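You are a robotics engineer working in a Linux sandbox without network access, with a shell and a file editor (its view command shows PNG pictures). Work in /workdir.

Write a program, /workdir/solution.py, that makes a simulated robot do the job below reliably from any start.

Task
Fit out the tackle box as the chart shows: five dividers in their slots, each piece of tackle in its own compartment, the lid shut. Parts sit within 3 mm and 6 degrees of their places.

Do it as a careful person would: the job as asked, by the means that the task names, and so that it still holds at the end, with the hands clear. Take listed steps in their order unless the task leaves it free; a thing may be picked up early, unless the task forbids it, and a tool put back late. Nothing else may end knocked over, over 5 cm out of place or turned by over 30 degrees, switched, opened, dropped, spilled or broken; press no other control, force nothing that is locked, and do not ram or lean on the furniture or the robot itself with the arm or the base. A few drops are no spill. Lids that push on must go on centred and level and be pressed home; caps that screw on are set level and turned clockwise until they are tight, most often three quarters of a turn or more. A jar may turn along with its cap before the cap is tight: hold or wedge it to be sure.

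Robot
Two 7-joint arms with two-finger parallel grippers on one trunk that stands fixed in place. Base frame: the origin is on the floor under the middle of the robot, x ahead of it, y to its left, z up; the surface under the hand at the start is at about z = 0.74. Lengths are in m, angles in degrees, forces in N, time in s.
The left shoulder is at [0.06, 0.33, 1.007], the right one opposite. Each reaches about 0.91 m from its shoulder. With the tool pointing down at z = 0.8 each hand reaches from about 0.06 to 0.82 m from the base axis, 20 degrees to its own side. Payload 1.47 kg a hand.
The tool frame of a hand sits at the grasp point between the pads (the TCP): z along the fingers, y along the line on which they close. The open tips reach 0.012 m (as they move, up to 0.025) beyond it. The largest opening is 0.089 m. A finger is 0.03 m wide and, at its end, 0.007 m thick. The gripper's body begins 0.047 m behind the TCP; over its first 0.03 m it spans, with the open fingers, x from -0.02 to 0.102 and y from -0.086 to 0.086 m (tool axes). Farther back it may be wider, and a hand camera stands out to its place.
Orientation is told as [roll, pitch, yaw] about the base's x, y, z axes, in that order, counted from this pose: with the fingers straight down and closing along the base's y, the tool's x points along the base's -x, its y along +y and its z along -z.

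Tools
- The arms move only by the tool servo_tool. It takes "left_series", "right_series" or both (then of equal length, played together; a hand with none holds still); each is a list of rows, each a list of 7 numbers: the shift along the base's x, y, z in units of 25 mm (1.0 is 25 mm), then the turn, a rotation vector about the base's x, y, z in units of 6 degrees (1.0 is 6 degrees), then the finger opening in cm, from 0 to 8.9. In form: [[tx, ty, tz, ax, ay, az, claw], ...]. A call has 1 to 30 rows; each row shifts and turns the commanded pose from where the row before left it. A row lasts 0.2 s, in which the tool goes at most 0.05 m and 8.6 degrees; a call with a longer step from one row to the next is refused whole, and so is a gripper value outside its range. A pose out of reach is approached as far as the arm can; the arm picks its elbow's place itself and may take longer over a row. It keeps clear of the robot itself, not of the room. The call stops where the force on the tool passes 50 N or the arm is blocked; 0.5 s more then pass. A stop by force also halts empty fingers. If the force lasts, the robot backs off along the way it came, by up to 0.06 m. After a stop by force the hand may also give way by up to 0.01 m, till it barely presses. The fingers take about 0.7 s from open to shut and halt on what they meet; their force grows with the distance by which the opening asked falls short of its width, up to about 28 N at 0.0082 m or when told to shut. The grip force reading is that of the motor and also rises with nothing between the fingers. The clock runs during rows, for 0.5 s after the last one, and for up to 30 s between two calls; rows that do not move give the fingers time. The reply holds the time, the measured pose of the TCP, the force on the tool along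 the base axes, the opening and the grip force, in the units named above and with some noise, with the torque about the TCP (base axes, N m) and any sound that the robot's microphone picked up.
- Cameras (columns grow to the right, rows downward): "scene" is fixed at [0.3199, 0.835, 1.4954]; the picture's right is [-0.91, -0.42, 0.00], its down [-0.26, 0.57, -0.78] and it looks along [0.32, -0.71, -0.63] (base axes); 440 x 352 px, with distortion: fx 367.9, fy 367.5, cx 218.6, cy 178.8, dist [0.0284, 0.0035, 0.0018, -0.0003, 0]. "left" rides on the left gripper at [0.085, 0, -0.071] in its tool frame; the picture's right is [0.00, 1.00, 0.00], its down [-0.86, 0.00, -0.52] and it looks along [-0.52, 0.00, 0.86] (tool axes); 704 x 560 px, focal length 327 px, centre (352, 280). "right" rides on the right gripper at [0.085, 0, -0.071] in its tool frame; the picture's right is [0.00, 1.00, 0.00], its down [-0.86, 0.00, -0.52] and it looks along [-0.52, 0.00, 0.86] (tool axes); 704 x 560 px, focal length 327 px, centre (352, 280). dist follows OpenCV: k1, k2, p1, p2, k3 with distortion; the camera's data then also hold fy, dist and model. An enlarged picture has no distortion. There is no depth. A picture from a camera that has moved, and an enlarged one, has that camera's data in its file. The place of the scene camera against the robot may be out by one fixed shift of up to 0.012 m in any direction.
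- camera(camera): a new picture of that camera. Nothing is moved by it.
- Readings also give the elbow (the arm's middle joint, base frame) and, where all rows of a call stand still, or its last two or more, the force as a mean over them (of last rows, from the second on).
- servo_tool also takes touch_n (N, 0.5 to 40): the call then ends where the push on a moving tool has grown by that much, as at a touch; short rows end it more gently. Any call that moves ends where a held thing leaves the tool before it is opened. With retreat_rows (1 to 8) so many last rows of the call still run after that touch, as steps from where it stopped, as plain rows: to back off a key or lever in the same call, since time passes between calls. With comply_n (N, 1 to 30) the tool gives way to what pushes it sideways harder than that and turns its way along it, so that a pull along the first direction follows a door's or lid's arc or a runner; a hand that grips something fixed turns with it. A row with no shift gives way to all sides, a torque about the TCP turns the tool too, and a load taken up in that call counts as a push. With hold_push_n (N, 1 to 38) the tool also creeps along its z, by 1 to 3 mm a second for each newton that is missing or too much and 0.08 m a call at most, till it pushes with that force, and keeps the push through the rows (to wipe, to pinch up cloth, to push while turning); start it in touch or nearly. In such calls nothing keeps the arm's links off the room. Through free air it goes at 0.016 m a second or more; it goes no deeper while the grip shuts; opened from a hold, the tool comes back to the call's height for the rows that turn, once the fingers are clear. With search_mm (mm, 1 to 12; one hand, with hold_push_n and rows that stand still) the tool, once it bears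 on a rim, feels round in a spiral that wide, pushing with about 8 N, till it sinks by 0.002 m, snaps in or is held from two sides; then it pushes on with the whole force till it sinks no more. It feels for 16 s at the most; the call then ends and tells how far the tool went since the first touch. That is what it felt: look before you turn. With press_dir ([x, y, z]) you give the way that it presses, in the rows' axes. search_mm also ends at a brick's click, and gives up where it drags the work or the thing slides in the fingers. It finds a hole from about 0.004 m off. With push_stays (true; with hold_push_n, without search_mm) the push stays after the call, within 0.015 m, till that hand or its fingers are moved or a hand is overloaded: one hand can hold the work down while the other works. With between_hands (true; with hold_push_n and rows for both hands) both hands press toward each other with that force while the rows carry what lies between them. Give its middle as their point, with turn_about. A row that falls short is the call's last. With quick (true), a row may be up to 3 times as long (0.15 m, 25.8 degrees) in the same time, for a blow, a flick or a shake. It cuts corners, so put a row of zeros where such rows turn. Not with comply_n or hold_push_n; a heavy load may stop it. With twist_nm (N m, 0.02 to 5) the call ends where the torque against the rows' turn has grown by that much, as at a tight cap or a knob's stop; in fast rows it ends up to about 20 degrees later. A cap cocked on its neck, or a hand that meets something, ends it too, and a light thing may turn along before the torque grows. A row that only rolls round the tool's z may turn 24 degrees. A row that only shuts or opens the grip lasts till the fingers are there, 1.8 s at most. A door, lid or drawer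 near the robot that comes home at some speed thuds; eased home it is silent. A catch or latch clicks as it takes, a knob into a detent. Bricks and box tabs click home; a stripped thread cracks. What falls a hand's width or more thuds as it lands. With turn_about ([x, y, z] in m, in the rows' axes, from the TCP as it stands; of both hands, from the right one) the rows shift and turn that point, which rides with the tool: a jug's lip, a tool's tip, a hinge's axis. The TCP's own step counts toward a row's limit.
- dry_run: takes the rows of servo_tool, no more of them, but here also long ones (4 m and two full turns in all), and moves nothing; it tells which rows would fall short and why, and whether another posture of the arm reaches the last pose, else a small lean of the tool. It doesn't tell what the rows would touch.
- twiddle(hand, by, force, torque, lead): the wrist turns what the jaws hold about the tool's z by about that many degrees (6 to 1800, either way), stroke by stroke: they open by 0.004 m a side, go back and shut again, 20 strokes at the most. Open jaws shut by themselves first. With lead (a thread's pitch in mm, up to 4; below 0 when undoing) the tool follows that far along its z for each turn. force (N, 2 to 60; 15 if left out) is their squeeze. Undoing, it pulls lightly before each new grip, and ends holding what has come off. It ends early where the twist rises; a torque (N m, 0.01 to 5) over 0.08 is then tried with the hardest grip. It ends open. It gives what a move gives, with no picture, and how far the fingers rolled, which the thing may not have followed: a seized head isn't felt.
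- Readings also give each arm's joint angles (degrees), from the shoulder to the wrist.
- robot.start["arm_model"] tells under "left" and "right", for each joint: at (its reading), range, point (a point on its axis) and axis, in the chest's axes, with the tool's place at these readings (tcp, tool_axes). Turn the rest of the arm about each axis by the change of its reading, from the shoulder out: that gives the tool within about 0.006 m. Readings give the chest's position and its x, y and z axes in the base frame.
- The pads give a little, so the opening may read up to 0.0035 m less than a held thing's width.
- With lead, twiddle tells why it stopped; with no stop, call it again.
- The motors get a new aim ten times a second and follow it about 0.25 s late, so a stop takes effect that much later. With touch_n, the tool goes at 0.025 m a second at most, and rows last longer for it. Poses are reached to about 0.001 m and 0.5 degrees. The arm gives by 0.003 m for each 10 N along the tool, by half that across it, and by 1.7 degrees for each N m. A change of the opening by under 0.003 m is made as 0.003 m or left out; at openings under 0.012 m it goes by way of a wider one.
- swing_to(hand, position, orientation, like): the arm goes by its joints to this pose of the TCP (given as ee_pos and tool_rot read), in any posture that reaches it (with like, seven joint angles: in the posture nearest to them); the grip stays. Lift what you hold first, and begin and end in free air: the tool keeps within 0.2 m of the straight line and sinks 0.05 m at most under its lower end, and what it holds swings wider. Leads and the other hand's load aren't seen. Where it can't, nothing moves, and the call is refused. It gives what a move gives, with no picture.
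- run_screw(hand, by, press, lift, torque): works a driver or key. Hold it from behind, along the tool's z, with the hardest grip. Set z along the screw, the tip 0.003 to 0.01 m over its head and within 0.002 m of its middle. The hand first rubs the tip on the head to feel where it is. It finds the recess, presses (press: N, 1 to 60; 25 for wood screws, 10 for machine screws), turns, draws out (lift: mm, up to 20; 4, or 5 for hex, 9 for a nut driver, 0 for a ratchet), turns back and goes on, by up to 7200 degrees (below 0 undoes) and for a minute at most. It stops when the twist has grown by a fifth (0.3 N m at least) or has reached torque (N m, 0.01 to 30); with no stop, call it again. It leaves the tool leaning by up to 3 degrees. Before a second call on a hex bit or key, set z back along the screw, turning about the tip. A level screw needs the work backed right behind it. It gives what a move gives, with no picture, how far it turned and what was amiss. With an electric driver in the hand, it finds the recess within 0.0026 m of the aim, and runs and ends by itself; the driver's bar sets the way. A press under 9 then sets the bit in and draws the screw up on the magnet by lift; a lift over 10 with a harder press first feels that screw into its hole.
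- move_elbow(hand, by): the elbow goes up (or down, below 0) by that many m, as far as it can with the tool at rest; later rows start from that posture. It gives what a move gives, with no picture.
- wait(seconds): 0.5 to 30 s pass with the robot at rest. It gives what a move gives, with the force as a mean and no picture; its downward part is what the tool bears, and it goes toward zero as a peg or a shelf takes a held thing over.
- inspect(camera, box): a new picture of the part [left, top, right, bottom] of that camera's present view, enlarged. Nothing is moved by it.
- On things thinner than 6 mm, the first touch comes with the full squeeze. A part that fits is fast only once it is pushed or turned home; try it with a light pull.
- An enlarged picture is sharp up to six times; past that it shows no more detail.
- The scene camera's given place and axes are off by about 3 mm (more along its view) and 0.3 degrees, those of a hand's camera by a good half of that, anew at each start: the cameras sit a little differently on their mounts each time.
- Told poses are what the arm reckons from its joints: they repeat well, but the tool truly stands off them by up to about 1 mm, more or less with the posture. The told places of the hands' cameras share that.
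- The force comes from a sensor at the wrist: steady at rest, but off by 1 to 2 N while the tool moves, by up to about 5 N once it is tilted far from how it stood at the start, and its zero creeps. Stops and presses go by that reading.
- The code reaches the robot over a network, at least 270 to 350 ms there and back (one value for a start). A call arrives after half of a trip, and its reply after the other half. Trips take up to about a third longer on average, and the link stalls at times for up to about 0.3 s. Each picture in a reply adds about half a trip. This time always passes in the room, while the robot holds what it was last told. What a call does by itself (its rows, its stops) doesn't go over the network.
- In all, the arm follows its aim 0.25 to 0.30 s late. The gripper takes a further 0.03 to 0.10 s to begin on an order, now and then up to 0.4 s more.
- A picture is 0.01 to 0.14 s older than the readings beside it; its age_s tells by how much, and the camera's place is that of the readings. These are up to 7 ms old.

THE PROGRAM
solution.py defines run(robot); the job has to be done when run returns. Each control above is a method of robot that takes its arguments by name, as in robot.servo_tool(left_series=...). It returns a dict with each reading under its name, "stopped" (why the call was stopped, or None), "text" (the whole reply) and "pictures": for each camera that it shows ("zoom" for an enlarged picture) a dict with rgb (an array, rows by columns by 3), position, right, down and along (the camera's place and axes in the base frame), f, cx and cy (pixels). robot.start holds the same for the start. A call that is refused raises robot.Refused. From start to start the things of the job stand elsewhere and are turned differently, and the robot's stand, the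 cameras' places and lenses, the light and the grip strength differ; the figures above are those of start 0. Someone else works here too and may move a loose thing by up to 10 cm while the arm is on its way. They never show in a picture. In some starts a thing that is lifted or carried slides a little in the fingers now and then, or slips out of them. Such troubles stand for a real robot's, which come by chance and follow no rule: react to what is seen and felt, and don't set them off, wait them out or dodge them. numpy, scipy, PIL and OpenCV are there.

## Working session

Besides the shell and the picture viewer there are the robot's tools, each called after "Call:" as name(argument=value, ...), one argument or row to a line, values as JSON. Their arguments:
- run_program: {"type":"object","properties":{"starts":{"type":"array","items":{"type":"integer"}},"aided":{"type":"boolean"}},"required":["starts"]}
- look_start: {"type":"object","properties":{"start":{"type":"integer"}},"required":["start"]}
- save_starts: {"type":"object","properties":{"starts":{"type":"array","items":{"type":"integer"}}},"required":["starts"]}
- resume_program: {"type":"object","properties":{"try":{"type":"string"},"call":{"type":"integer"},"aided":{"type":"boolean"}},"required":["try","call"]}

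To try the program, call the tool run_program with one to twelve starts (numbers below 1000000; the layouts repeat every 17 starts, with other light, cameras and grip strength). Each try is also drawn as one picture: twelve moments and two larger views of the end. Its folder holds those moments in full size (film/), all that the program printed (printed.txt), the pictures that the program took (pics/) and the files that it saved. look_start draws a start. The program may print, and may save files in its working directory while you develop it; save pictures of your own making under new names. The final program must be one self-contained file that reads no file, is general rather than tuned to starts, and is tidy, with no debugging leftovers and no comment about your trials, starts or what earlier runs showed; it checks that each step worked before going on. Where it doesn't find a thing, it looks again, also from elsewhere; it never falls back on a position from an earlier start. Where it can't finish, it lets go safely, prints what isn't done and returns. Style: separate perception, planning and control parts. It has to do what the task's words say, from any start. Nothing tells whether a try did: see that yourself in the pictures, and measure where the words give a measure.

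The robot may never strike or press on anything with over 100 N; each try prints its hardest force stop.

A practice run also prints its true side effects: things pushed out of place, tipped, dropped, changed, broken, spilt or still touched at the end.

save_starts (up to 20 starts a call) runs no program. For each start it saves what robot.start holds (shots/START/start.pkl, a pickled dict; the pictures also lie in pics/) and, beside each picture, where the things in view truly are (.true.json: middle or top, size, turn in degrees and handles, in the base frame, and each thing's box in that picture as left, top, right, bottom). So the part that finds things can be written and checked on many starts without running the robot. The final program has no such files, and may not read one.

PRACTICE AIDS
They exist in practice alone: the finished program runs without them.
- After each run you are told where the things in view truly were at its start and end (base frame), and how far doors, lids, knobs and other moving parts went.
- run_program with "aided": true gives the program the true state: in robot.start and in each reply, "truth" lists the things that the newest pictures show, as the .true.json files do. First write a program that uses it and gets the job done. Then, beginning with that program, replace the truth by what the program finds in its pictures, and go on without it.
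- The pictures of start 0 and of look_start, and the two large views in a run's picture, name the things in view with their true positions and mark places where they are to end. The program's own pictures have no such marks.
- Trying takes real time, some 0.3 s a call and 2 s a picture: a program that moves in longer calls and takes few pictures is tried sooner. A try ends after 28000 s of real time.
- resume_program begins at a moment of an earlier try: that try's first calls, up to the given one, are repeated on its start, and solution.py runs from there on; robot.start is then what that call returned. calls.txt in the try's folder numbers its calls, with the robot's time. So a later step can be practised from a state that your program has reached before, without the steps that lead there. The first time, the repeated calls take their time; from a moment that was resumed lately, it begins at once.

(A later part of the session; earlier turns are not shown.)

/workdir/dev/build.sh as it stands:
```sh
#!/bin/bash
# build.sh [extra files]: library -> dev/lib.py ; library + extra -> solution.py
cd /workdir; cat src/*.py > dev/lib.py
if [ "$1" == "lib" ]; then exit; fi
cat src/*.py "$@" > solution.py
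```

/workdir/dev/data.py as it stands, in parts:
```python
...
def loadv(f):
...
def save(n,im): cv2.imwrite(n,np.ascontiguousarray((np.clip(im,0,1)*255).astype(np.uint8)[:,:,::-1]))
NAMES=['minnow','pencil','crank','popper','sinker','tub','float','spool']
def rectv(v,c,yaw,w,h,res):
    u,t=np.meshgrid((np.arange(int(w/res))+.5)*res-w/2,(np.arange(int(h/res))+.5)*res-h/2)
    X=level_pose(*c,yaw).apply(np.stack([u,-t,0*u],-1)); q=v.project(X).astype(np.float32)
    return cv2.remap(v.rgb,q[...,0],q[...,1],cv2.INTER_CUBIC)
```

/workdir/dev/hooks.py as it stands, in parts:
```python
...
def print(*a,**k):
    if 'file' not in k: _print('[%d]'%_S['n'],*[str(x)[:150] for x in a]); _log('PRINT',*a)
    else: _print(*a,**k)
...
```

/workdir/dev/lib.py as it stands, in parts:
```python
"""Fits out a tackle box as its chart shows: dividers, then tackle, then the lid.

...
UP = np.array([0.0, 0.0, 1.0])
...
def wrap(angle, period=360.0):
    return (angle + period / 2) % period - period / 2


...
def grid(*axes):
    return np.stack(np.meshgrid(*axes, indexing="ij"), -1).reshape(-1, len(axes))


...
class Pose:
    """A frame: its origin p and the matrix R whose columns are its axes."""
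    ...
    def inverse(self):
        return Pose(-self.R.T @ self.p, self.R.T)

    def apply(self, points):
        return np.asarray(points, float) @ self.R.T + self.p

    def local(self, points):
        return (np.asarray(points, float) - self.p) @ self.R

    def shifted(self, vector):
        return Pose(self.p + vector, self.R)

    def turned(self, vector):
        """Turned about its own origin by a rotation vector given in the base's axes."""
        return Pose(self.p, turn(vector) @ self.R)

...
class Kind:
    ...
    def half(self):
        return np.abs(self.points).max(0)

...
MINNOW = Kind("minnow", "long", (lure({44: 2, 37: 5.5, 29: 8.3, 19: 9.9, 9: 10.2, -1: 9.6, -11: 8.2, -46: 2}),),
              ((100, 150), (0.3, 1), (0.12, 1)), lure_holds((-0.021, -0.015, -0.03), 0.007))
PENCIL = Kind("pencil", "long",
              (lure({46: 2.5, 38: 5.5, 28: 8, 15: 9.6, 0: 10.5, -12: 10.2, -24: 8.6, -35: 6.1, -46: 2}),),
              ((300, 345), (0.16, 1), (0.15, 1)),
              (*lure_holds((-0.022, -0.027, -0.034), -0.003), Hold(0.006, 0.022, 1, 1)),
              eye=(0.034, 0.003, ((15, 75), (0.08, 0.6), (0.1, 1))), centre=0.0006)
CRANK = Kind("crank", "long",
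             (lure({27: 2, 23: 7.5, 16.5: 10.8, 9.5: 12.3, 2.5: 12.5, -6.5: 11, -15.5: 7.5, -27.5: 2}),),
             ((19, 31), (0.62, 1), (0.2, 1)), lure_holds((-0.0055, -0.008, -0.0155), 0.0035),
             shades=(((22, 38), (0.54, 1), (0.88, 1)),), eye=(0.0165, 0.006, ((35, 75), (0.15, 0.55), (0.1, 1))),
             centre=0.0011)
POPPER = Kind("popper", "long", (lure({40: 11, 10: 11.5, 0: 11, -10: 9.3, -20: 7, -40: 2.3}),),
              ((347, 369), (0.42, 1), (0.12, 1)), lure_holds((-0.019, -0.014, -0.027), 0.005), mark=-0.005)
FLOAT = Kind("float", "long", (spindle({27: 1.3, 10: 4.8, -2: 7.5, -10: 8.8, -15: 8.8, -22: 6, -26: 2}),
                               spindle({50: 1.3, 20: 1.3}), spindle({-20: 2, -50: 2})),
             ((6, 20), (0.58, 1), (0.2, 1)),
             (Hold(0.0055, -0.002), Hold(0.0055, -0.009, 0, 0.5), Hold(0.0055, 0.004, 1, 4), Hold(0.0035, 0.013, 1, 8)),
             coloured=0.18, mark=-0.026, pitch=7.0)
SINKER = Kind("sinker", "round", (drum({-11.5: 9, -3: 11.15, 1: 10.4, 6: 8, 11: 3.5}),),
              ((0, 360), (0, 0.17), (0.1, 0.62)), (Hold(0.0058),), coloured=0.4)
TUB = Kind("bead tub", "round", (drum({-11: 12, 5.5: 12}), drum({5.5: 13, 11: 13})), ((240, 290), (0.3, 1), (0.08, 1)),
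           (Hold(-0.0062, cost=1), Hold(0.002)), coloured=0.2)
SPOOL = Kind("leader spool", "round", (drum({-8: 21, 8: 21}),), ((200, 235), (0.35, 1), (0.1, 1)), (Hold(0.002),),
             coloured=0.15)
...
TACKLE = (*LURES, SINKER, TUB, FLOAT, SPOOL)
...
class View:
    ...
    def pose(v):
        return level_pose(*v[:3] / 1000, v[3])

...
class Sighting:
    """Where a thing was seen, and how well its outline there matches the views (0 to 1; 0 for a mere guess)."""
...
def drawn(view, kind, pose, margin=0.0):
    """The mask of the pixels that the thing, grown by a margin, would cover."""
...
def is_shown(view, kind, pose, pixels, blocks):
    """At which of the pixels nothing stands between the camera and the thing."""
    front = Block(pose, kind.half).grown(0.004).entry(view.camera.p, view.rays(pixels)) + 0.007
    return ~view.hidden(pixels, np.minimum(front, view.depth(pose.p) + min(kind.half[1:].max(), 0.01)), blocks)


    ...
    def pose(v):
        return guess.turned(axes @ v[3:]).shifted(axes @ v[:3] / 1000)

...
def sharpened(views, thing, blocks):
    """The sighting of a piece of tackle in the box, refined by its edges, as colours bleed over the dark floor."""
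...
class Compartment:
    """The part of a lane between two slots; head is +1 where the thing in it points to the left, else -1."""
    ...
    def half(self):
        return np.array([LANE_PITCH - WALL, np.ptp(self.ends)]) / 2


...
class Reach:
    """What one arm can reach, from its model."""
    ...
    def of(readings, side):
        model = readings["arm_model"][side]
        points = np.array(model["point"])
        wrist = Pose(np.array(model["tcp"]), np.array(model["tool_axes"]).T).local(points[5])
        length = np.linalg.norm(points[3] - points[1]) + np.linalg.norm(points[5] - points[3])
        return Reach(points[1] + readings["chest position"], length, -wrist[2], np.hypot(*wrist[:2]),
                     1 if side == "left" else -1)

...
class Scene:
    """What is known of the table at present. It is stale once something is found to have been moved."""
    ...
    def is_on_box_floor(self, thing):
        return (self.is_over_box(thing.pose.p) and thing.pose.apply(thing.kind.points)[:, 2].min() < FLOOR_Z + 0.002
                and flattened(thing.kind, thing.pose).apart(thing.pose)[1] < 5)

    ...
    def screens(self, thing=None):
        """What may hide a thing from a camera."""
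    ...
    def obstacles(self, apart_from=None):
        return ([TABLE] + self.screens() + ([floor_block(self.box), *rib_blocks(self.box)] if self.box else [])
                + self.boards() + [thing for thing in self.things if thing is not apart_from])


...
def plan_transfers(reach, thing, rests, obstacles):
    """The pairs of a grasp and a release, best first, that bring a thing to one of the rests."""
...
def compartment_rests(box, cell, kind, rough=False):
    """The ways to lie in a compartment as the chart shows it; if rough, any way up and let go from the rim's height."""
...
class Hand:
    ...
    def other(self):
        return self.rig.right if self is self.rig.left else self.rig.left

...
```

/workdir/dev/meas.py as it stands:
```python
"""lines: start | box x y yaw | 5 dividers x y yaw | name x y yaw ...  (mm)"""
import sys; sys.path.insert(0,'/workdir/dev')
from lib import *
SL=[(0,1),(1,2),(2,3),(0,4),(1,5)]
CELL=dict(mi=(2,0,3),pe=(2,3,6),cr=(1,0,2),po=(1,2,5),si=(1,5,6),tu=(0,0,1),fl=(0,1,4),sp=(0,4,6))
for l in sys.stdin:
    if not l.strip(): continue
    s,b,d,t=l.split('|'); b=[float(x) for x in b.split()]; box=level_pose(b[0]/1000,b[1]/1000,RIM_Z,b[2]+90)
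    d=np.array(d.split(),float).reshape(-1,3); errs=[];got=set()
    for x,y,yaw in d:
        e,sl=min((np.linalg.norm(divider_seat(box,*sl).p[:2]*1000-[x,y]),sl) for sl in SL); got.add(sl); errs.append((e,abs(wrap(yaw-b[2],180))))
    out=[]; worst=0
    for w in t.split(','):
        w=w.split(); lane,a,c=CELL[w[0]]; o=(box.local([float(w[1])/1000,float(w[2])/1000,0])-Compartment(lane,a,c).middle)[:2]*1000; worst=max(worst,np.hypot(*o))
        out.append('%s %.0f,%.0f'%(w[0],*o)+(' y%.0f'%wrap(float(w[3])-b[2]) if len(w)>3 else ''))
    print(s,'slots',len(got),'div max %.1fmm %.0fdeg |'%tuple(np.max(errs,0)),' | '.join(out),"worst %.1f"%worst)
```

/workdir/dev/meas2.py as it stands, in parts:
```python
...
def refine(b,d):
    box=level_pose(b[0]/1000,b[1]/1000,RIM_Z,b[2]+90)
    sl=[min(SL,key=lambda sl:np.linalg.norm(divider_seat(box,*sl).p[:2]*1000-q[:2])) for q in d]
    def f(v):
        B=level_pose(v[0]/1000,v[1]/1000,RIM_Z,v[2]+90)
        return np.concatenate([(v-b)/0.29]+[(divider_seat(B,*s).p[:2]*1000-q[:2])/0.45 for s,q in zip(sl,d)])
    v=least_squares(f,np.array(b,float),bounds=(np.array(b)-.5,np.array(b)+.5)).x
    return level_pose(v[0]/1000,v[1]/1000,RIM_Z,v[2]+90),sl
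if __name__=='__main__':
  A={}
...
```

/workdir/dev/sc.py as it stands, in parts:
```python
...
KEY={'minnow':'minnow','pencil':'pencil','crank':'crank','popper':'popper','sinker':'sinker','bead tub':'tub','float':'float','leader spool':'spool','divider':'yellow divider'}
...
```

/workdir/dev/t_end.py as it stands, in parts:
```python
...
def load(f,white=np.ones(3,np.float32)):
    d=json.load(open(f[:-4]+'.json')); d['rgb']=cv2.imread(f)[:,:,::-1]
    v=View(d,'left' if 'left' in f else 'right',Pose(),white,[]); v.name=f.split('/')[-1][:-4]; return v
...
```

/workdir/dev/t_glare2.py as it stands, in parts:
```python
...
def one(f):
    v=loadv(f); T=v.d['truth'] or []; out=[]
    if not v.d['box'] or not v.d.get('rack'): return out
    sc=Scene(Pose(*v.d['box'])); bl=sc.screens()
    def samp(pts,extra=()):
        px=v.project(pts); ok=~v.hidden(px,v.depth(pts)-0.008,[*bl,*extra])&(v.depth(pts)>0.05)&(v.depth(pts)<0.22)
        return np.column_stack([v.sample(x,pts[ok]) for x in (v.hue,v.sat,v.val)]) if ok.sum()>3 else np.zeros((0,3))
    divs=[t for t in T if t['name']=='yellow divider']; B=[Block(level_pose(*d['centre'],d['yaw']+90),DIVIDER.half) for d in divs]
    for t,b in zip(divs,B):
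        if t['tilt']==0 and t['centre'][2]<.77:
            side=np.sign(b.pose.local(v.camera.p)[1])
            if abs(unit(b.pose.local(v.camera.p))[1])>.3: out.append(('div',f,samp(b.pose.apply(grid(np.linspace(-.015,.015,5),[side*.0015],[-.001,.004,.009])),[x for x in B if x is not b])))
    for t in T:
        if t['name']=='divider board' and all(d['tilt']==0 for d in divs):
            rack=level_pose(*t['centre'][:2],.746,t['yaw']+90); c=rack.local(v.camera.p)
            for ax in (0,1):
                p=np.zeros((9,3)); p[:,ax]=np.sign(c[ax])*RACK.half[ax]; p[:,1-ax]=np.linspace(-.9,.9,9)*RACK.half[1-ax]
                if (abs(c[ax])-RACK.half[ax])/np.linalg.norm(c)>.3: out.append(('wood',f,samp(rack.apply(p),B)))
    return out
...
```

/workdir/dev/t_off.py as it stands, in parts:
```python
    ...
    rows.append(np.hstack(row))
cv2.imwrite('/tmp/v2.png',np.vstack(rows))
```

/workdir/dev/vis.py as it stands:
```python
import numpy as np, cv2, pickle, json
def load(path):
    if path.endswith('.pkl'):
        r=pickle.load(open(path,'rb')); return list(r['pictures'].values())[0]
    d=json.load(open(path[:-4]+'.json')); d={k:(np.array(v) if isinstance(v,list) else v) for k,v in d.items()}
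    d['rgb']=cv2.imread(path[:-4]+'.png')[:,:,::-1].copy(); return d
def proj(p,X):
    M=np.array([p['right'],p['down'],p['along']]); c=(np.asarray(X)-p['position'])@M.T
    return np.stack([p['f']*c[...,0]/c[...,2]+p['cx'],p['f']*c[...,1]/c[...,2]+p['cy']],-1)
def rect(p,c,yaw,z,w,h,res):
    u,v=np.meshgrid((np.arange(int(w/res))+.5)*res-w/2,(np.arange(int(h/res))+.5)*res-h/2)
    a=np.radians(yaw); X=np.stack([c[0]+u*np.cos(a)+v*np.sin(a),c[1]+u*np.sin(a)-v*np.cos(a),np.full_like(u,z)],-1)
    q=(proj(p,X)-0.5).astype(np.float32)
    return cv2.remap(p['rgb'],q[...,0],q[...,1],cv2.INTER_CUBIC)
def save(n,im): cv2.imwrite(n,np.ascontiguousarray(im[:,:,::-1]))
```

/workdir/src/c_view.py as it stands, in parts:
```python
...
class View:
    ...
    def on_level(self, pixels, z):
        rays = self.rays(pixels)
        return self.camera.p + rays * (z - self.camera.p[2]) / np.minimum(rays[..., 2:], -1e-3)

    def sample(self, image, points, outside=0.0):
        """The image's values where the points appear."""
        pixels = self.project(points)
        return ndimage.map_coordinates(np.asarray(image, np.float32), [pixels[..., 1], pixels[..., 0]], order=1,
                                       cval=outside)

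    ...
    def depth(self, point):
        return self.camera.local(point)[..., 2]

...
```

```bash
cd /workdir; dev/build.sh lib; cat > dev/zd.py <<'E'
from data import *
import re
from meas2 import refine
KN={k.name:k for k in TACKLE}; KEY=dict(zip(KN,NAMES))
CELLS={MINNOW:(2,0,3),PENCIL:(2,3,6),CRANK:(1,0,2),POPPER:(1,2,5),SINKER:(1,5,6),TUB:(0,0,1),FLOAT:(0,1,4),SPOOL:(0,4,6)}
SLS=[(0,1),(1,2),(2,3),(0,4),(1,5)]
def cases(pat='runs/05[4-9]_start*',names=None):
    for f in sorted(glob.glob(pat+'/m*.pkl')):
        try: d=pickle.load(open(f,'rb'))
        except Exception: continue
        if names and KEY[d['kind']] not in names: continue
        run=f.rsplit('/',1)[0]; d['f']=f[5:].replace('_start',' ').replace('/m',' ')[:-4]; d['run']=run; d['k']=KN[d['kind']]
        if len(d['views'])<2 or any(z is None for _,z in d['views']): continue
        yield d
def setup(d):
    vs=[loadv('%s/v%03d.pkl'%(d['run'],n)) for n,_ in d['views']]; zs=[loadv('%s/v%03d.pkl'%(d['run'],n)) for _,n in d['views']]
    sc=Scene(box=Pose(*d['box']),seated=set(zs[-1].d['seated']))
    T={(t['name'],str(t['centre'])):t for v in vs+zs for t in v.d['truth']}.values()
    b=[t for t in T if t['name']=='tackle box']; th=[t for t in T if KEY[d['kind']] in t['name']]
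    tl=None
    if b and th:
        dv=np.array([[*(1000*np.array(t['centre'][:2])),t['yaw']] for t in T if t['name']=='yellow divider' and t['centre'][2]<0.761]).reshape(-1,3)
        B,_=refine([b[-1]['centre'][0]*1000,b[-1]['centre'][1]*1000,b[-1]['yaw']],dv)
        tl=np.array([*((B.local(th[-1]['centre'])-Compartment(*CELLS[d['k']]).middle)[:2]*1000),wrap(th[-1]['yaw']+180-B.yaw-90),th[-1]['tilt']])
    return vs,zs,sc,Sighting(d['k'],Pose(*d['pose']),d['match'],tuple(vs)),tl
def off(sc,kind,pose,box=None):
    box=box or sc.box
    return np.array([*((box.local(pose.p)-Compartment(*CELLS[kind]).middle)[:2]*1000),wrap(pose.yaw-box.yaw-90)])
def tile(v,kind,pose,res=0.00025,z=None):
    c=pose.p.copy(); 
    if z is not None: c[2]=z
    w,h=2*kind.half[0]+0.016,2*kind.half[1]+0.016
    im=rectv(v,c,pose.yaw if kind.form=='long' else 0,w,h,res); im=np.ascontiguousarray(np.clip(im,0,1)**0.7)
    return im
if __name__=='__main__':
    rows=[]
    for name in NAMES[:4]+['float']:
        for d in list(cases(names=[name]))[::7][:2]:
            vs,zs,sc,t,tl=setup(d); row=np.hstack([cv2.copyMakeBorder(im,0,0,0,470-im.shape[1],0) for im in [tile(v,t.kind,t.pose) for v in (vs[0],*zs)]])
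            cv2.putText(row,d['f'],(3,12),0,0.45,(1,1,1),1); rows.append(row[14:-14])
    save('/tmp/v2.png',np.vstack(rows))
E
python3 dev/zd.py
```

```text
(no output)
```

View /tmp/v2.png

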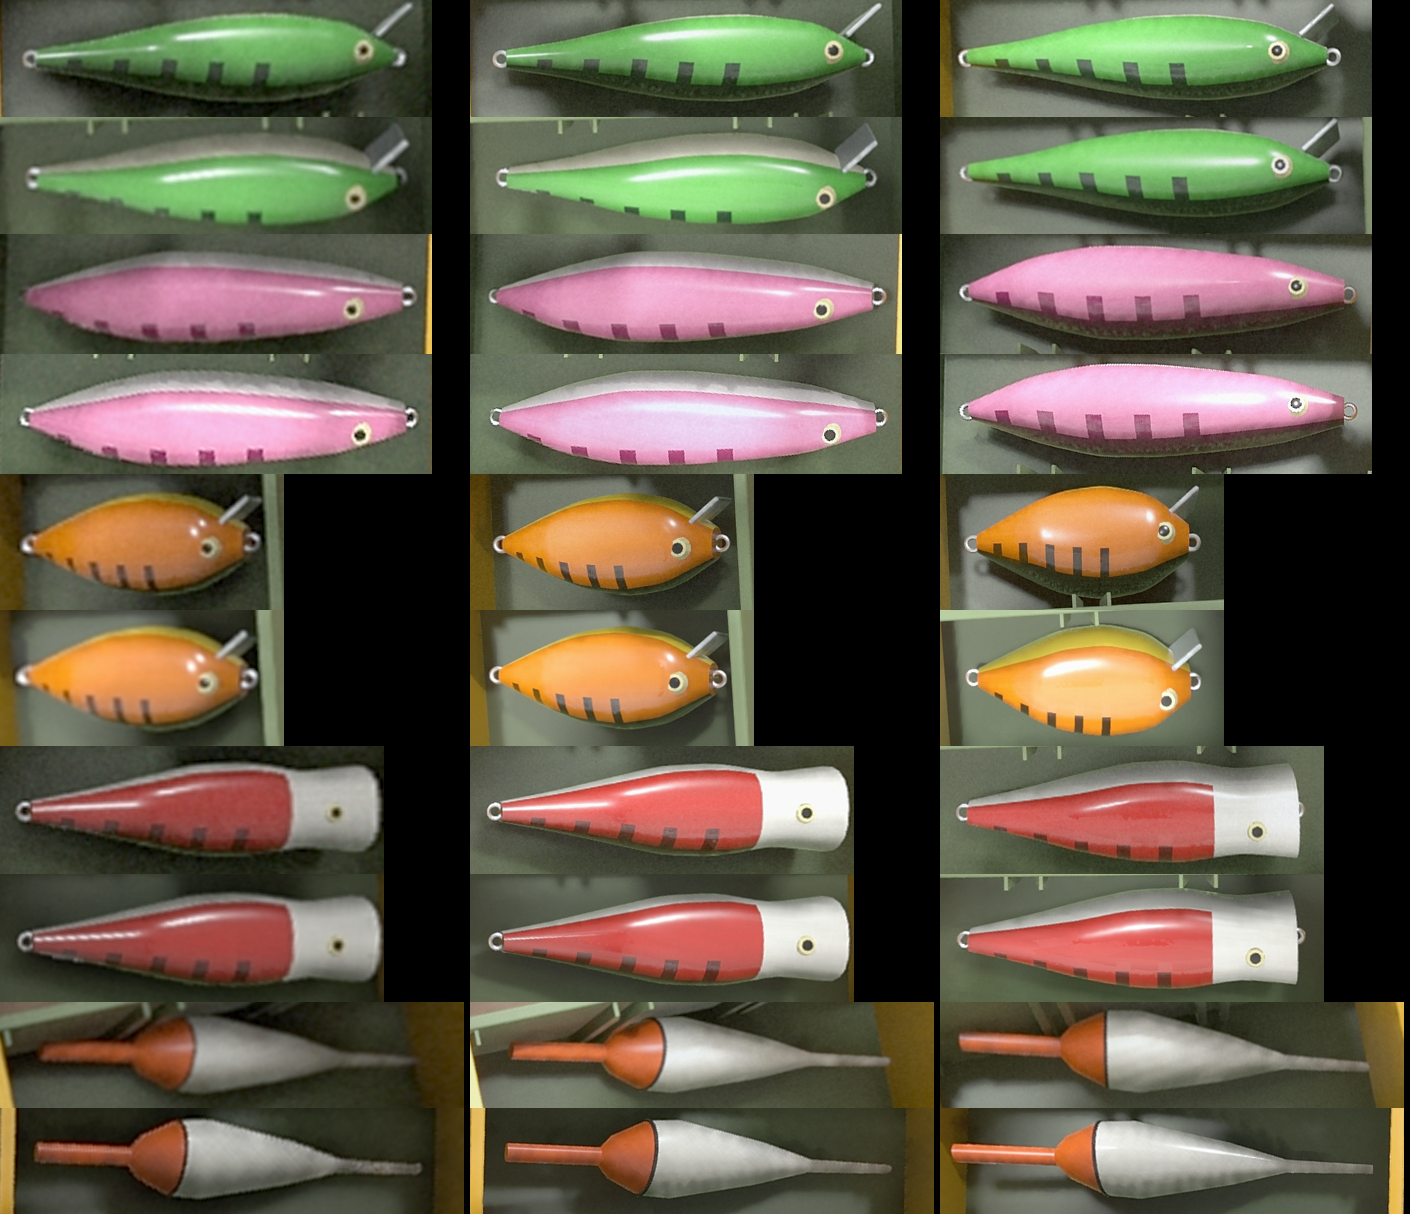

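```bash
cd /workdir; cat src/d_box.py | sed -n '1,145p' | grep -n -A28 "^def fit_box" | head -60; cat > dev/ze.py <<'E'
from zd import *
import time
def edge2(view,kind,pose,others,blocks,d=0.0005,mode=0):
    contours,_=cv2.findContours(drawn(view,kind,pose).astype(np.uint8),cv2.RETR_LIST,cv2.CHAIN_APPROX_NONE)
    pixels=np.concatenate([np.zeros((0,1,2)),*contours])[:,0]
    normals=(np.roll(pixels,-5,0)-np.roll(pixels,5,0))@[[0,1],[-1,0]]
    normals*=d*view.focal/view.depth(pose.p)/(np.linalg.norm(normals,axis=1,keepdims=True)+1e-9)
    st=len(pixels)//200+1
    pairs=np.array([pixels-normals,pixels+normals])[:,::st][:,is_shown(view,kind,pose,pixels[::st],blocks)]
    pairs=pose.local(view.on_level(pairs,pose.p[2]))
    points=np.array([other.apply(pairs) for other in others])
    L=np.log(cv2.GaussianBlur(view.rgb,(0,0),1.0)+0.05)
    c=np.array([view.sample(L[...,i],points) for i in range(3)]); df=c[:,:,0]-c[:,:,1]
    if mode==0: return np.clip(np.abs(df).max(0),0,0.3).sum(1)
    if mode==1: return np.clip(df.max(0),0,0.3).sum(1)
    if mode==2: return (np.clip(df.max(0),0,0.3)+0.5*np.clip(-df.max(0),0,0.3)).sum(1)
def sharp2(views,thing,blocks,measures,rng=0.002,n=17,ang=2.5):
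    kind,pose,shifts=thing.kind,thing.pose,np.linspace(-rng,rng,n)
    if kind.form=='round':
        h=kind.points@pose.R[2]; kind=replace(kind,parts=(kind.points[h>h.max()-0.004],))
    moves=grid(shifts,shifts,[0.0],np.linspace(-ang,ang,7) if kind.form=='long' else [0.0])
    others=[pose.turned(UP*m[3]).shifted(m[:3]) for m in moves]
    sc=sum(m(v,kind,pose,others,blocks) for m,v in product(measures,views))
    best=moves[sc>=sc.max()-0.03*abs(sc.max())].mean(0)
    return pose.turned(UP*best[3]).shifted(best[:3])
def aligned(vs,zs,sc):
    out=[]
    for v,z in zip(vs,zs):
        import copy; z=copy.copy(z); z.camera=sc.box@Pose(*z.d['box']).inverse()@z.camera; out.append(z)
    return out
def evaluate(M,names=None):
    R={}
    for d in cases(names=names):
        vs,zs,sc,t,tl=setup(d)
        if tl is None or not sc.is_on_box_floor(t): continue
        for m,f in M.items(): R.setdefault((d['kind'],m),[]).append((off(sc,t.kind,f(vs,zs,sc,t))-tl[:3],d['f'],tl))
    for (k,m),v in sorted(R.items()):
        e=np.array([x[0] for x in v]); e[:,2]*=KN[k].form=='long'; r=np.linalg.norm((e-np.median(e,0))[:,:2],axis=1)
        print('%-7s %-6s n%d mean %s std %s worst %.1f %s'%(k[:7],m,len(e),e.mean(0).round(1),e.std(0).round(2),r.max(),v[r.argmax()][1]))
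    return R
if __name__=='__main__':
  evaluate(dict(a_old=lambda vs,zs,sc,t:t.pose,
     b_zoom=lambda vs,zs,sc,t:sharpened(zs,t,sc.screens()).pose,
     c_alig=lambda vs,zs,sc,t:sharpened(aligned(vs,zs,sc),t,sc.screens()).pose,
     d_abs=lambda vs,zs,sc,t:sharp2(aligned(vs,zs,sc),t,sc.screens(),[edge2]),
     e_mix=lambda vs,zs,sc,t:sharp2(aligned(vs,zs,sc),t,sc.screens(),[partial(edge2,mode=2)])))
E
time python3 dev/ze.py
```

```text
85:def fit_box(view, guess):
86-    """The box's pose refined from a close guess, or None where too little of the rim agrees."""
87-    values = np.array([*guess.p * 1000, guess.yaw])
88-
89-    def pose(v):
90-        return level_pose(*v[:3] / 1000, v[3])
91-
92-    for reach in (0.004, 0.002, 0.001):
93-        good, pixels = measure_rim(view, pose(values), reach)
94-        if good.sum() < 12:
95-            return None
96-        values = least_squares(lambda v: np.append(rim_misfit(view, pose(v), good, pixels), (v[2] - RIM_Z * 1000) / 10),
97-                               values, loss="cauchy", f_scale=reach * 250).x
98-    agree = RIM_POINTS[good][np.abs(rim_misfit(view, pose(values), good, pixels)) < 0.5]
99-    at_ends = np.abs(agree[:, 1]) > BOX_HALF[1] - WALL
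100-    if len(agree) < 22 or at_ends.sum() < 3 or len(np.unique(agree[~at_ends, 0])) < 3:
101-        return None
102-    return pose(values) if outline_agrees(view, pose(values)) else None
103-
104-
105-def find_box(view):
106-    """The box's pose from the whole picture, or None."""
107-    mask = cv2.morphologyEx((box_green(view) & (view.sat > 0.2)).astype(np.uint8), cv2.MORPH_OPEN, np.ones((7, 7)))
108-    _, _, stats, middles = cv2.connectedComponentsWithStats(mask)
109-    for index in 1 + np.argsort(-stats[1:, cv2.CC_STAT_AREA])[:2]:
110-        rough = search_box(view, view.on_level(middles[index], RIM_Z - 0.01), 0.09, np.arange(-45, 46, 2.0))
111-        for lanes in (0, 1, -1):
112-            box = fit_box(view, rough.shifted(lanes * LANE_PITCH * rough.R[:, 0]))
113-            if box is not None:
bead tu a_old  n13 mean [0.6 0.5 0. ] std [0.54 0.71 0.  ] worst 1.7 054 432 397
bead tu b_zoom n13 mean [0.4 0.3 0. ] std [0.4  0.49 0.  ] worst 1.4 054 432 397
bead tu c_alig n13 mean [0.4 0.2 0. ] std [0.38 0.38 0.  ] worst 1.0 054 427 397
bead tu d_abs  n13 mean [0.3 0.2 0. ] std [0.39 0.32 0.  ] worst 0.9 054 427 397
bead tu e_mix  n13 mean [0.3 0.2 0. ] std [0.38 0.38 0.  ] worst 1.0 054 432 397
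crank   a_old  n15 mean [ 0.2 -1.5 -0.3] std [0.59 0.51 0.78] worst 1.5 054 433 282
crank   b_zoom n15 mean [ 0.4 -1.4 -0.2] std [0.45 0.53 0.37] worst 1.3 054 429 340
crank   c_alig n15 mean [ 0.4 -1.5 -0.1] std [0.41 0.47 0.38] worst 1.3 054 428 274
crank   d_abs  n15 mean [ 0.5 -1.7 -0.1] std [0.34 0.45 0.61] worst 1.5 054 429 340
crank   e_mix  n15 mean [ 0.4 -1.7 -0.1] std [0.35 0.53 0.68] worst 1.3 054 428 274
float   a_old  n15 mean [-0.2 -0.  -0.1] std [0.57 0.47 0.37] worst 1.4 054 425 520
float   b_zoom n15 mean [-0.1  0.2 -0.1] std [0.56 0.52 0.34] worst 1.4 054 425 520
float   c_alig n15 mean [-0.1  0.2 -0.2] std [0.57 0.57 0.33] worst 1.2 054 425 552
float   d_abs  n15 mean [ 0.   1.  -0.1] std [0.45 0.56 0.36] worst 1.3 054 425 552
float   e_mix  n15 mean [-0.   1.  -0.1] std [0.49 0.58 0.38] worst 1.4 054 425 536
leader  a_old  n9 mean [ 0.2 -0.2  0. ] std [0.51 0.52 0.  ] worst 1.3 054 428 433
leader  b_zoom n9 mean [ 0.1 -0.1  0. ] std [0.41 0.45 0.  ] worst 0.9 054 435 460
leader  c_alig n9 mean [ 0.  -0.1  0. ] std [0.39 0.33 0.  ] worst 0.9 054 435 460
leader  d_abs  n9 mean [ 0.  -0.2  0. ] std [0.4  0.35 0.  ] worst 0.9 054 435 460
leader  e_mix  n9 mean [ 0.  -0.2  0. ] std [0.4  0.37 0.  ] worst 0.9 054 435 460
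minnow  a_old  n18 mean [ 1.3 -0.4 -0.2] std [0.66 0.54 0.39] worst 1.5 054 434 198
minnow  b_zoom n18 mean [ 1.3 -0.4 -0.1] std [0.64 0.65 0.44] worst 1.7 054 425 270
minnow  c_alig n18 mean [ 1.3 -0.3 -0.1] std [0.6  0.65 0.37] worst 1.8 054 425 270
minnow  d_abs  n18 mean [ 1.1 -0.7 -0.1] std [0.57 0.53 0.39] worst 1.5 054 429 209
minnow  e_mix  n18 mean [ 1.2 -0.8 -0.2] std [0.6  0.7  0.44] worst 2.1 054 429 209
pencil  a_old  n23 mean [ 0.2 -0.8 -0.1] std [0.5  0.73 0.42] worst 1.8 054 432 265
pencil  b_zoom n23 mean [ 0.2 -0.9 -0. ] std [0.46 0.53 0.43] worst 1.3 054 424 211
pencil  c_alig n23 mean [ 0.2 -0.9  0. ] std [0.39 0.52 0.38] worst 1.1 054 432 249
pencil  d_abs  n23 mean [ 0.4 -0.7 -0.1] std [0.41 0.59 0.43] worst 1.7 054 432 217
pencil  e_mix  n23 mean [ 0.5 -0.6 -0.1] std [0.35 0.54 0.44] worst 1.4 054 432 217
popper  a_old  n14 mean [ 0.2 -0.4 -0.3] std [0.45 0.75 0.45] worst 1.8 054 428 307
popper  b_zoom n14 mean [ 0.2  0.2 -0.3] std [0.47 0.66 0.55] worst 1.6 054 428 307
popper  c_alig n14 mean [ 0.2  0.1 -0.3] std [0.48 0.71 0.46] worst 1.8 054 428 307
popper  d_abs  n14 mean [0.  0.5 0.1] std [0.47 0.71 0.57] worst 1.8 054 428 307
popper  e_mix  n14 mean [ 0.2  0.1 -0.2] std [0.36 0.81 0.55] worst 2.0 054 428 307
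sinker  a_old  n13 mean [-1.7  2.5  0. ] std [1.57 2.26 0.  ] worst 5.2 054 429 459
sinker  b_zoom n13 mean [-1.7  2.5  0. ] std [1.57 2.26 0.  ] worst 5.2 054 429 459
sinker  c_alig n13 mean [-1.7  2.5  0. ] std [1.57 2.26 0.  ] worst 5.2 054 429 459
sinker  d_abs  n13 mean [-1.3  2.4  0. ] std [2.33 2.47 0.  ] worst 7.6 054 429 459
sinker  e_mix  n13 mean [-1.5  2.2  0. ] std [2.17 1.84 0.  ] worst 6.1 054 431 304
real	2m42.256s
user	2m29.792s
sys	0m11.308s
```

```bash
cd /workdir; cat > dev/zf.py <<'E'
from zd import *
pat=sys.argv[1]
for run in sorted(glob.glob(pat)):
    end=[l for l in open(run+'/printed.txt') if l.startswith('END')]
    E={w.split()[0]:w.split()[1] for w in end[0][4:].split(' lid')[0].split(' | ')} if end else {}
    H={}
    for d in cases(run):
        vs,zs,sc,t,tl=setup(d); e=off(sc,t.kind,t.pose@Pose(np.array([t.kind.centre,0,0]) if np.ndim(t.kind.centre)==0 else np.array([*t.kind.centre,0])))
        H.setdefault(d['kind'][:3],[]).append(('%.1f,%.1f'%tuple(tl[:2]) if tl is not None else '?')+('' if len(sys.argv)<3 else '(%.1f,%.1f)'%tuple(e[:2])))
    print(run[-3:],' | '.join('%s %s =%s'%(k,' > '.join(v),E.get(k,'')[:-2]) for k,v in H.items()))
E
python3 dev/zf.py 'runs/054_start*'
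```

```text
424 min 1.3,-0.1 = | pen 1.0,2.5 = | cra -0.6,-0.8 = | pop 1.1,-0.9 = | sin -0.1,-1.8 = | bea -2.9,-0.6 > -0.9,-0.6 =
425 min 1.2,-0.8 =2,-1 | pen 2.1,2.0 > 0.2,-0.1 =0,-1 | cra -1.0,0.8 =-1,2 | pop 0.3,2.1 =-0,2 | sin 0.3,0.0 =-1,1 | bea -8.1,1.1 > -2.1,0.4 =-0,1 | flo -12.5,6.9 > -4.4,5.3 > -4.4,5.3 > 2.7,2.7 =3,2 | lea 1.6,-0.5 =1,0
426 pen 2.0,3.8 > -0.0,0.8 =1,1 | cra 0.0,0.5 =0,-0 | pop -0.0,1.4 =1,2 | sin 0.3,-0.8 = | bea -2.2,-0.3 =-3,0 | flo -3.0,-0.2 > -3.0,-0.2 > -4.0,-0.2 > -4.0,0.8 =-4,0 | lea -0.3,-0.7 =1,-1 | min -0.0,-0.2 =-1,1
427 min 0.7,-0.6 > -1.2,0.6 =-2,0 | pen 1.7,3.9 > -0.7,0.1 =0,1 | cra 0.7,-0.4 =1,0 | pop -0.6,1.2 =1,2 | sin -0.7,0.8 =1,0 | bea -0.4,-0.2 =-1,0 | flo -0.6,-1.4 =0,-2 | lea 0.9,0.7 =1,0
428 min 0.2,-1.5 > -1.5,-0.0 =-2,0 | pen 1.2,2.1 =1,2 | cra -0.2,1.4 =0,1 | pop -0.3,0.7 =0,1 | sin -0.1,-0.3 =1,-1 | bea -2.7,0.1 =-2,0 | flo -0.6,-0.4 =-0,-0 | lea 0.5,0.5 =1,0
429 min -1.6,4.5 > 0.1,2.3 > -0.2,0.3 =0,1 | pen 2.2,3.2 > 0.7,-0.7 =1,-1 | cra 0.9,2.6 > 0.4,-1.4 =0,-2 | pop -2.3,1.1 > 0.7,2.7 > -0.4,1.9 > -0.4,1.9 =-0,2 | sin -0.2,-0.7 > 0.2,-0.7 =0,-1 | flo -1.2,0.6 =-1,0 | lea -0.8,-0.2 =0,-1 | bea 0.3,-2.3 =-0,-3
430 min -0.7,1.2 =0,1 | pen -0.3,1.1 =1,1 | cra 0.3,0.5 =-0,0 | pop -1.0,-0.7 =0,-0 | sin 0.3,-1.1 =1,-0 | bea -1.9,-0.0 =-2,-1 | flo 0.0,0.9 =-0,1 | lea -0.0,1.2 =1,1
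431 pen 2.2,2.6 > 1.5,1.4 = | cra -0.5,-0.3 = | sin -0.1,-1.0 =
432 min -1.1,-0.9 =-1,-0 | pen 1.1,0.3 > 1.1,-0.7 > 0.2,2.3 > 0.1,-1.7 =-0,-2 | cra 0.3,0.4 =0,1 | pop -0.4,0.2 =-0,-0 | sin -0.3,-0.7 =0,-0 | bea 1.6,-2.2 > 0.2,0.7 =1,0 | flo 0.4,0.9 =-1,0 | lea 0.8,-0.2 =2,-1
433 min 1.7,-1.3 > -1.3,1.8 =-1,2 | pen -0.3,2.3 =1,1 | cra 0.1,3.1 > 0.1,0.1 =0,-0 | pop 0.5,-1.7 =1,-1 | sin 0.5,0.3 =0,1 | bea 0.4,1.3 =1,1 | flo 1.2,0.2 =1,0 | lea 1.6,0.1 =2,-0
434 min 1.2,0.1 > -1.1,1.7 = | pen 1.2,1.8 > 1.6,-0.2 = | cra -1.2,1.1 > 0.0,1.3 = | pop 0.1,-0.5 = | sin -0.2,0.2 =
435 min 0.5,-1.9 > -0.6,0.0 =-1,1 | pen 0.6,2.5 > -0.4,2.5 > 0.6,1.5 =1,2 | cra 0.0,0.2 =-1,1 | pop 0.5,1.1 =1,1 | sin -0.5,1.1 =1,1 | bea 0.9,0.3 =-0,0 | flo -0.4,-0.9 =0,-2 | lea -0.1,-0.5 =1,-1
```

```bash
cd /workdir; grep -h "choose float" runs/054_start*/log.txt | cut -c1-140; echo; grep -A8 "choose float" runs/054_start425/log.txt | cut -c1-140 | head -24;  grep -A8 "choose float" runs/054_start426/log.txt | cut -c1-140 | head -12
cat > dev/zg.py <<'E'
from zd import *
import time
R=pickle.load(open('shots/0/start.pkl','rb'))
for d in cases(names=['float']):
    vs,zs,sc,t,tl=setup(d)
    if np.hypot(*tl[:2])<1.4: continue
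    sc.things=[Sighting(KN[n],Pose(p,Rm),m) for n,p,Rm,m in zs[-1].d['things'] if n!='float' and n in KN]+[t]
    cell=Compartment(*CELLS[FLOAT]); cell=replace(cell,head=1 if abs(wrap(t.pose.yaw-sc.box.yaw-90))<90 else -1)
    for side in ('left','right'):
        t0=time.time(); p=next(plan_transfers(Reach.of(R,side),t,compartment_rests(sc.box,cell,FLOAT),sc.obstacles(t)),None)
        print(d['f'],tl.round(1),side,p and ('cost %.1f w %.1f open %.1f drop %.1f shift %.1f'%(p[0],1000*p[1][0].load.width,1000*p[1][0].opening,1000*p[1][1].drop,1000*np.linalg.norm(p[1][1].shift))),'%.0fs'%(time.time()-t0))
E
python3 dev/zg.py
```

```text
[366 651s] choose float 6s right 747,-359,767 y135 l0 open 36/17.6 -> 532,-14,771 y-90 l0 drop 0 shift 0
[480 1045s] choose float 6s right 755,-192,770 y-66 l10 open 29/17.3 -> 573,25,774 y87 l3 drop 0 shift 0
[520 1125s] choose float 2s None
[347 680s] choose float 169s right 702,-293,767 y-170 l0 open 36/17.6 -> 531,-1,771 y-90 l0 drop 0 shift 0
[385 813s] choose float 5s None
[411 863s] choose float 13s right 669,-182,767 y-154 l0 open 36/17.6 -> 455,24,771 y96 l0 drop 0 shift 0
[382 728s] choose float 5s right 373,-94,767 y-122 l0 open 36/17.6 -> 479,56,771 y104 l0 drop 0 shift 0
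[472 962s] choose float 2s right 589,-195,779 y-65 l0 open 36/17.6 -> 471,66,771 y-82 l0 drop 0 shift 0
[379 804s] choose float 3s right 557,-316,779 y57 l0 open 36/17.6 -> 435,43,771 y-86 l0 drop 0 shift 0
[317 593s] choose float 1s right 720,-280,779 y89 l0 open 36/17.6 -> 567,-1,771 y-104 l0 drop 0 shift 0
[424 880s] choose float 5s right 381,-256,767 y-176 l0 open 26/8.3 -> 476,-40,771 y91 l0 drop 0 shift 0
[389 785s] choose float 6s right 691,-481,770 y33 l16 open 25/17.6 -> 562,-5,776 y91 l16 drop 2 shift 2
[406 856s] choose float 5s right 616,-412,767 y64 l0 open 36/17.6 -> 426,13,771 y-92 l0 drop 0 shift 0

[480 1045s] choose float 6s right 755,-192,770 y-66 l10 open 29/17.3 -> 573,25,774 y87 l3 drop 0 shift 0
[483 1056s] confirm True m0.79 err -1,1,-0 yaw 0 tilt 7/19
[488 1068s] picked gap 0.0172
[493 1078s] in_hand True err -1,-1,-1 yaw 2 tilt 10/7 moved 0.0mm 0.0deg gap 0.0172
[494 1085s] let go 573,24,774 y87 l3 drop -1 F [0.1, 0.2, 0.3]
[495 1087s]    grip 0.0172 ask 0.0194 -> 0.0181
[496 1089s]    lifted F [0.5, 0.0, 0.1]
[504 1097s] inspect True float m0.72 err -1,-0,-1 yaw 1 tilt 7/151 OFF -13,6 y-12 [499, 503]
[510 1111s]   reply ["stopped in row 8 (right hand): the force on the tool changed by as much as was asked; the commanded pose now lies on t
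--
[520 1125s] choose float 2s None
[526 1140s]   reply ["stopped in row 8 (right hand): the force on the tool changed by as much as was asked; the commanded pose now lies on t
[528 1144s] PRINT drag float True 1 572,14,838 y87 l0 6s
[536 1152s] inspect True float m0.79 err -1,1,0 yaw 0 tilt 7/90 OFF -5,6 y0 [531, 535]
[542 1167s]   reply ["stopped in row 8 (right hand): the force on the tool changed by as much as was asked; the commanded pose now lies on t
[544 1171s] PRINT drag float True 1 572,14,837 y-93 l0 6s
[552 1179s] inspect True float m0.78 err 0,-1,-1 yaw -0 tilt 7/54 OFF 3,2 y-4 [547, 551]
[558 1192s] inspect True leader spool m0.90 err -0,1,0 yaw 0 tilt 0/0  [555, 558]
[559 1192s] choose leader spool 1s right 687,-173,782 y90 l0 open 60/42.0 -> 568,-68,774 y-3 l0 drop 0 shift 0
[347 680s] choose float 169s right 702,-293,767 y-170 l0 open 36/17.6 -> 531,-1,771 y-90 l0 drop 0 shift 0
[349 686s] confirm True m0.81 err 0,-1,-1 yaw -1 tilt 7/33
[354 698s] picked gap 0.0172
[358 702s] in_hand False err -0,0,-2 yaw -1 tilt 7/32 moved 0.0mm 0.0deg gap 0.0172
[359 708s] let go 533,-2,772 y-90 l0 drop 0 F [-0.1, 0.0, 0.4]
[360 740s]    grip 0.0172 ask 0.0194 -> 0.0196
[361 742s]    lifted F [-0.1, 0.1, 0.5]
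[369 781s] inspect True float m0.72 err 0,-0,-1 yaw -1 tilt 7/19 OFF -3,-0 y-2 [364, 368]
[375 796s]   reply ["stopped in row 8 (right hand): the force on the tool changed by as much as was asked; the commanded pose now lies on th
--
[385 813s] choose float 5s None
[391 834s]   reply ["stopped in row 8 (right hand): the force on the tool changed by as much as was asked; the commanded pose now lies on th
054 425 504 [-12.5   6.9 -12.1 151. ] left None 1s
054 425 504 [-12.5   6.9 -12.1 151. ] right None 1s
054 425 520 [-4.4  5.3  0.9 90. ] left None 1s
054 425 520 [-4.4  5.3  0.9 90. ] right None 1s
054 425 536 [-4.4  5.3 -0.1 90. ] left None 1s
054 425 536 [-4.4  5.3 -0.1 90. ] right None 1s
054 425 552 [ 2.7  2.7 -4.1 54. ] left None 1s
054 425 552 [ 2.7  2.7 -4.1 54. ] right None 1s
054 426 369 [-3.  -0.2 -1.9 19. ] left None 1s
054 426 369 [-3.  -0.2 -1.9 19. ] right None 1s
054 426 385 [-3.  -0.2 -0.9 19. ] left None 1s
054 426 385 [-3.  -0.2 -0.9 19. ] right None 1s
054 426 401 [-4.  -0.2  0.1 19. ] left None 1s
054 426 401 [-4.  -0.2  0.1 19. ] right None 1s
054 426 418 [-4.   0.8  1.1 19. ] left None 1s
054 426 418 [-4.   0.8  1.1 19. ] right None 1s
054 427 434 [-0.6 -1.4 -0.3 19. ] left cost 19.0 w 8.3 open 12.8 drop 0.0 shift 0.0 1s
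054 427 434 [-0.6 -1.4 -0.3 19. ] right cost 19.0 w 8.3 open 12.8 drop 0.0 shift 0.0 1s
```

```bash
cd /workdir; cat runs/04[6-9]_start*/log.txt runs/05[0-4]_start*/log.txt 2>/dev/null | grep "   grip" | awk '{g=$4*1000; a=$6*1000; r=$8*1000; if (a>g && a-g<3.0) printf "%.0f\n", (r-g)*2}' | sort -n | uniq -c | awk '{printf "%.1fmm:%d ", $2/2,$1}'; echo;  cat runs/04[6-9]_start*/log.txt runs/05[0-4]_start*/log.txt 2>/dev/null | grep "   grip" | awk '{g=$4*1000; a=$6*1000; r=$8*1000; if (a>g && r-g<1.5) print}' | head -20; cat dev/mkres.py; cat dev/x40.py
```

```text
0.5mm:2 1.0mm:6 1.5mm:32 2.0mm:40 2.5mm:51 3.0mm:10 3.5mm:1 
[304 556s]    grip 0.0224 ask 0.0248 -> 0.0232
[262 499s]    grip 0.022 ask 0.0248 -> 0.0228
[337 599s]    grip 0.0224 ask 0.0248 -> 0.0232
[315 605s]    grip 0.0224 ask 0.0248 -> 0.0236
[409 886s]    grip 0.022 ask 0.0248 -> 0.0232
[495 1087s]    grip 0.0172 ask 0.0194 -> 0.0181
[329 595s]    grip 0.0225 ask 0.0248 -> 0.0232
[256 463s]    grip 0.0218 ask 0.0248 -> 0.023
[337 610s]    grip 0.0224 ask 0.0248 -> 0.023
import sys,pickle,glob,re,numpy as np
run,n=sys.argv[1],int(sys.argv[2]); D='/workdir/runs/%s/'%run
d=pickle.load(open(D+'v%03d.pkl'%n,'rb')); W={}
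for f in sorted(glob.glob(D+'v0[0-6]?.pkl')):
    e=pickle.load(open(f,'rb')); W[e['side']]=e['white'].tolist()
P=lambda p,R:'Pose(np.array(%s),np.array(%s))'%(np.round(p,5).tolist(),np.round(R,7).tolist())
print('def _restore(job):\n    sc=job.scene; KN={k.name:k for k in (*TACKLE,DIVIDER)}')
for l in open(D+'log.txt'):
    m=re.search(r'cal (\w+) \[(.*?)\] \[(.*?)\]',l)
    if m: print('    job.rig.%s.mount_error=Pose(np.array(%s),turn(%s)); job.rig.%s.white=np.array(%s,np.float32)'%(m[1],[float(x) for x in m[2].split()],[float(x) for x in m[3].split()],m[1],W[m[1]]))
    m=re.search(r'chart (\[.*?\]) (\[.*\])',l)
    if m: print('    sc.chart=Chart(%s,{k:Compartment(*c) for k,c in zip(TACKLE,%s)},Block(Pose(np.array([3.,0,0])),np.ones(3)*.1))'%(m[1],'CELLS_'))
sys.path.insert(0,'/workdir/dev')
from t_plan import CELLS
from lib import TACKLE
print('    sc.box=%s; sc.board=%s; sc.rack=%s; sc.seated=%s'%(P(*d['box']),P(*d['board']),P(*d['rack']),d['seated']))
print('    sc.things=[%s]'%','.join('Sighting(KN[%r],%s,%.2f)'%(a,P(p,R),m) for a,p,R,m in d['things']))
print('CELLS_=%s'%[tuple(CELLS[k]) for k in TACKLE])
def _restore(job):
    sc=job.scene; KN={k.name:k for k in (*TACKLE,DIVIDER)}
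    job.rig.left.mount_error=Pose(np.array([0.0018, -0.0001, -0.0022]),turn([-0.12, -0.05, 0.38])); job.rig.left.white=np.array([0.9921167492866516, 0.9879961013793945, 1.0198872089385986],np.float32)
    sc.chart=Chart([(0, 1), (0, 4), (1, 2), (1, 5), (2, 3)],{k:Compartment(*c) for k,c in zip(TACKLE,CELLS_)},Block(Pose(np.array([3.,0,0])),np.ones(3)*.1))
    job.rig.right.mount_error=Pose(np.array([0.0011, -0.0021, 0.0006]),turn([-0.14, -0.07, 0.1])); job.rig.right.white=np.array([1.0197747945785522, 0.9921776056289673, 0.98804771900177],np.float32)
    sc.box=Pose(np.array([0.61115, -0.03223, 0.776]),np.array([[0.9714229, 0.2373555, 0.0], [-0.2373555, 0.9714229, 0.0], [0.0, 0.0, 1.0]])); sc.board=Pose(np.array([0.61507, -0.3356, 0.74601]),np.array([[0.9999979, 0.0019278, 0.0007439], [-0.0019275, 0.9999981, -0.0003638], [-0.0007446, 0.0003624, 0.9999997]])); sc.rack=Pose(np.array([0.61628, 0.22395, 0.74597]),np.array([[0.9999207, 0.0125958, -5.09e-05], [-0.0125958, 0.9999207, -0.0001917], [4.85e-05, 0.0001923, 1.0]])); sc.seated={(0, 1), (1, 2), (0, 4), (1, 5), (2, 3)}
    sc.things=[Sighting(KN['minnow'],Pose(np.array([0.46555, -0.29486, 0.75075]),np.array([[-0.6714291, 0.7409186, -0.0149187], [-0.7410072, -0.6714968, 0.0006244], [-0.0095552, 0.0114741, 0.9998885]])),0.89),Sighting(KN['pencil'],Pose(np.array([0.6508, -0.1003, 0.75151]),np.array([[0.2613034, -0.9652567, -1.48e-05], [0.9652567, 0.2613034, 1.37e-05], [-9.3e-06, -1.78e-05, 1.0]])),0.80),Sighting(KN['popper'],Pose(np.array([0.78534, -0.24636, 0.75108]),np.array([[0.8103212, 0.5851633, -0.0310404], [-0.5843444, 0.8108789, 0.0318895], [0.0438306, -0.0077025, 0.9990093]])),0.91),Sighting(KN['sinker'],Pose(np.array([0.63054, -0.40434, 0.76439]),np.array([[-0.6445806, -0.2687824, -0.7157317], [0.0954971, -0.9571382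, 0.2734352], [-0.7585487, 0.1079007, 0.6426207]])),0.78),Sighting(KN['bead tub'],Pose(np.array([0.52409, -0.48102, 0.75291]),np.array([[0.001788, 0.9999501, -0.0098323], [-0.0318632, -0.0097704, -0.9994445], [-0.9994906, 0.0021003, 0.0318442]])),0.87),Sighting(KN['float'],Pose(np.array([0.71996, -0.28261, 0.76091]),np.array([[-0.0059729, 0.9999597, -0.0067071], [-0.9920678, -0.0067677, -0.1255218], [-0.1255621, 0.0059042, 0.9920682]])),0.81),Sighting(KN['leader spool'],Pose(np.array([0.5791, -0.48324, 0.75007]),np.array([[0.9986744, -0.0111383, -0.0502522], [0.0152111, 0.9965647, 0.0814084], [0.0491728, -0.0820648, 0.9954132]])),0.92),Sighting(KN['crank'],Pose(np.array([0.62531, 0.04336, 0.76007]),np.array([[-0.4871633, -0.8725372, 0.0367515], [0.8709643, -0.4885069, -0.0527476], [0.0639776, 0.0063125, 0.9979314]])),0.89)]
CELLS_=[(2, 0, 3), (2, 3, 6), (1, 0, 2), (1, 2, 5), (1, 5, 6), (0, 0, 1), (0, 1, 4), (0, 4, 6)]
def _main(job):
    _restore(job)
    for t in job.scene.things_of(CRANK): t.match=0.0
    _print(job.persist(job.pack,CRANK,False))
    _print(''.join(l[:150]+'\n' for l in open('log.txt').read().split('\n') if 'reply' not in l and 'dry' not in l)[-2000:])
```

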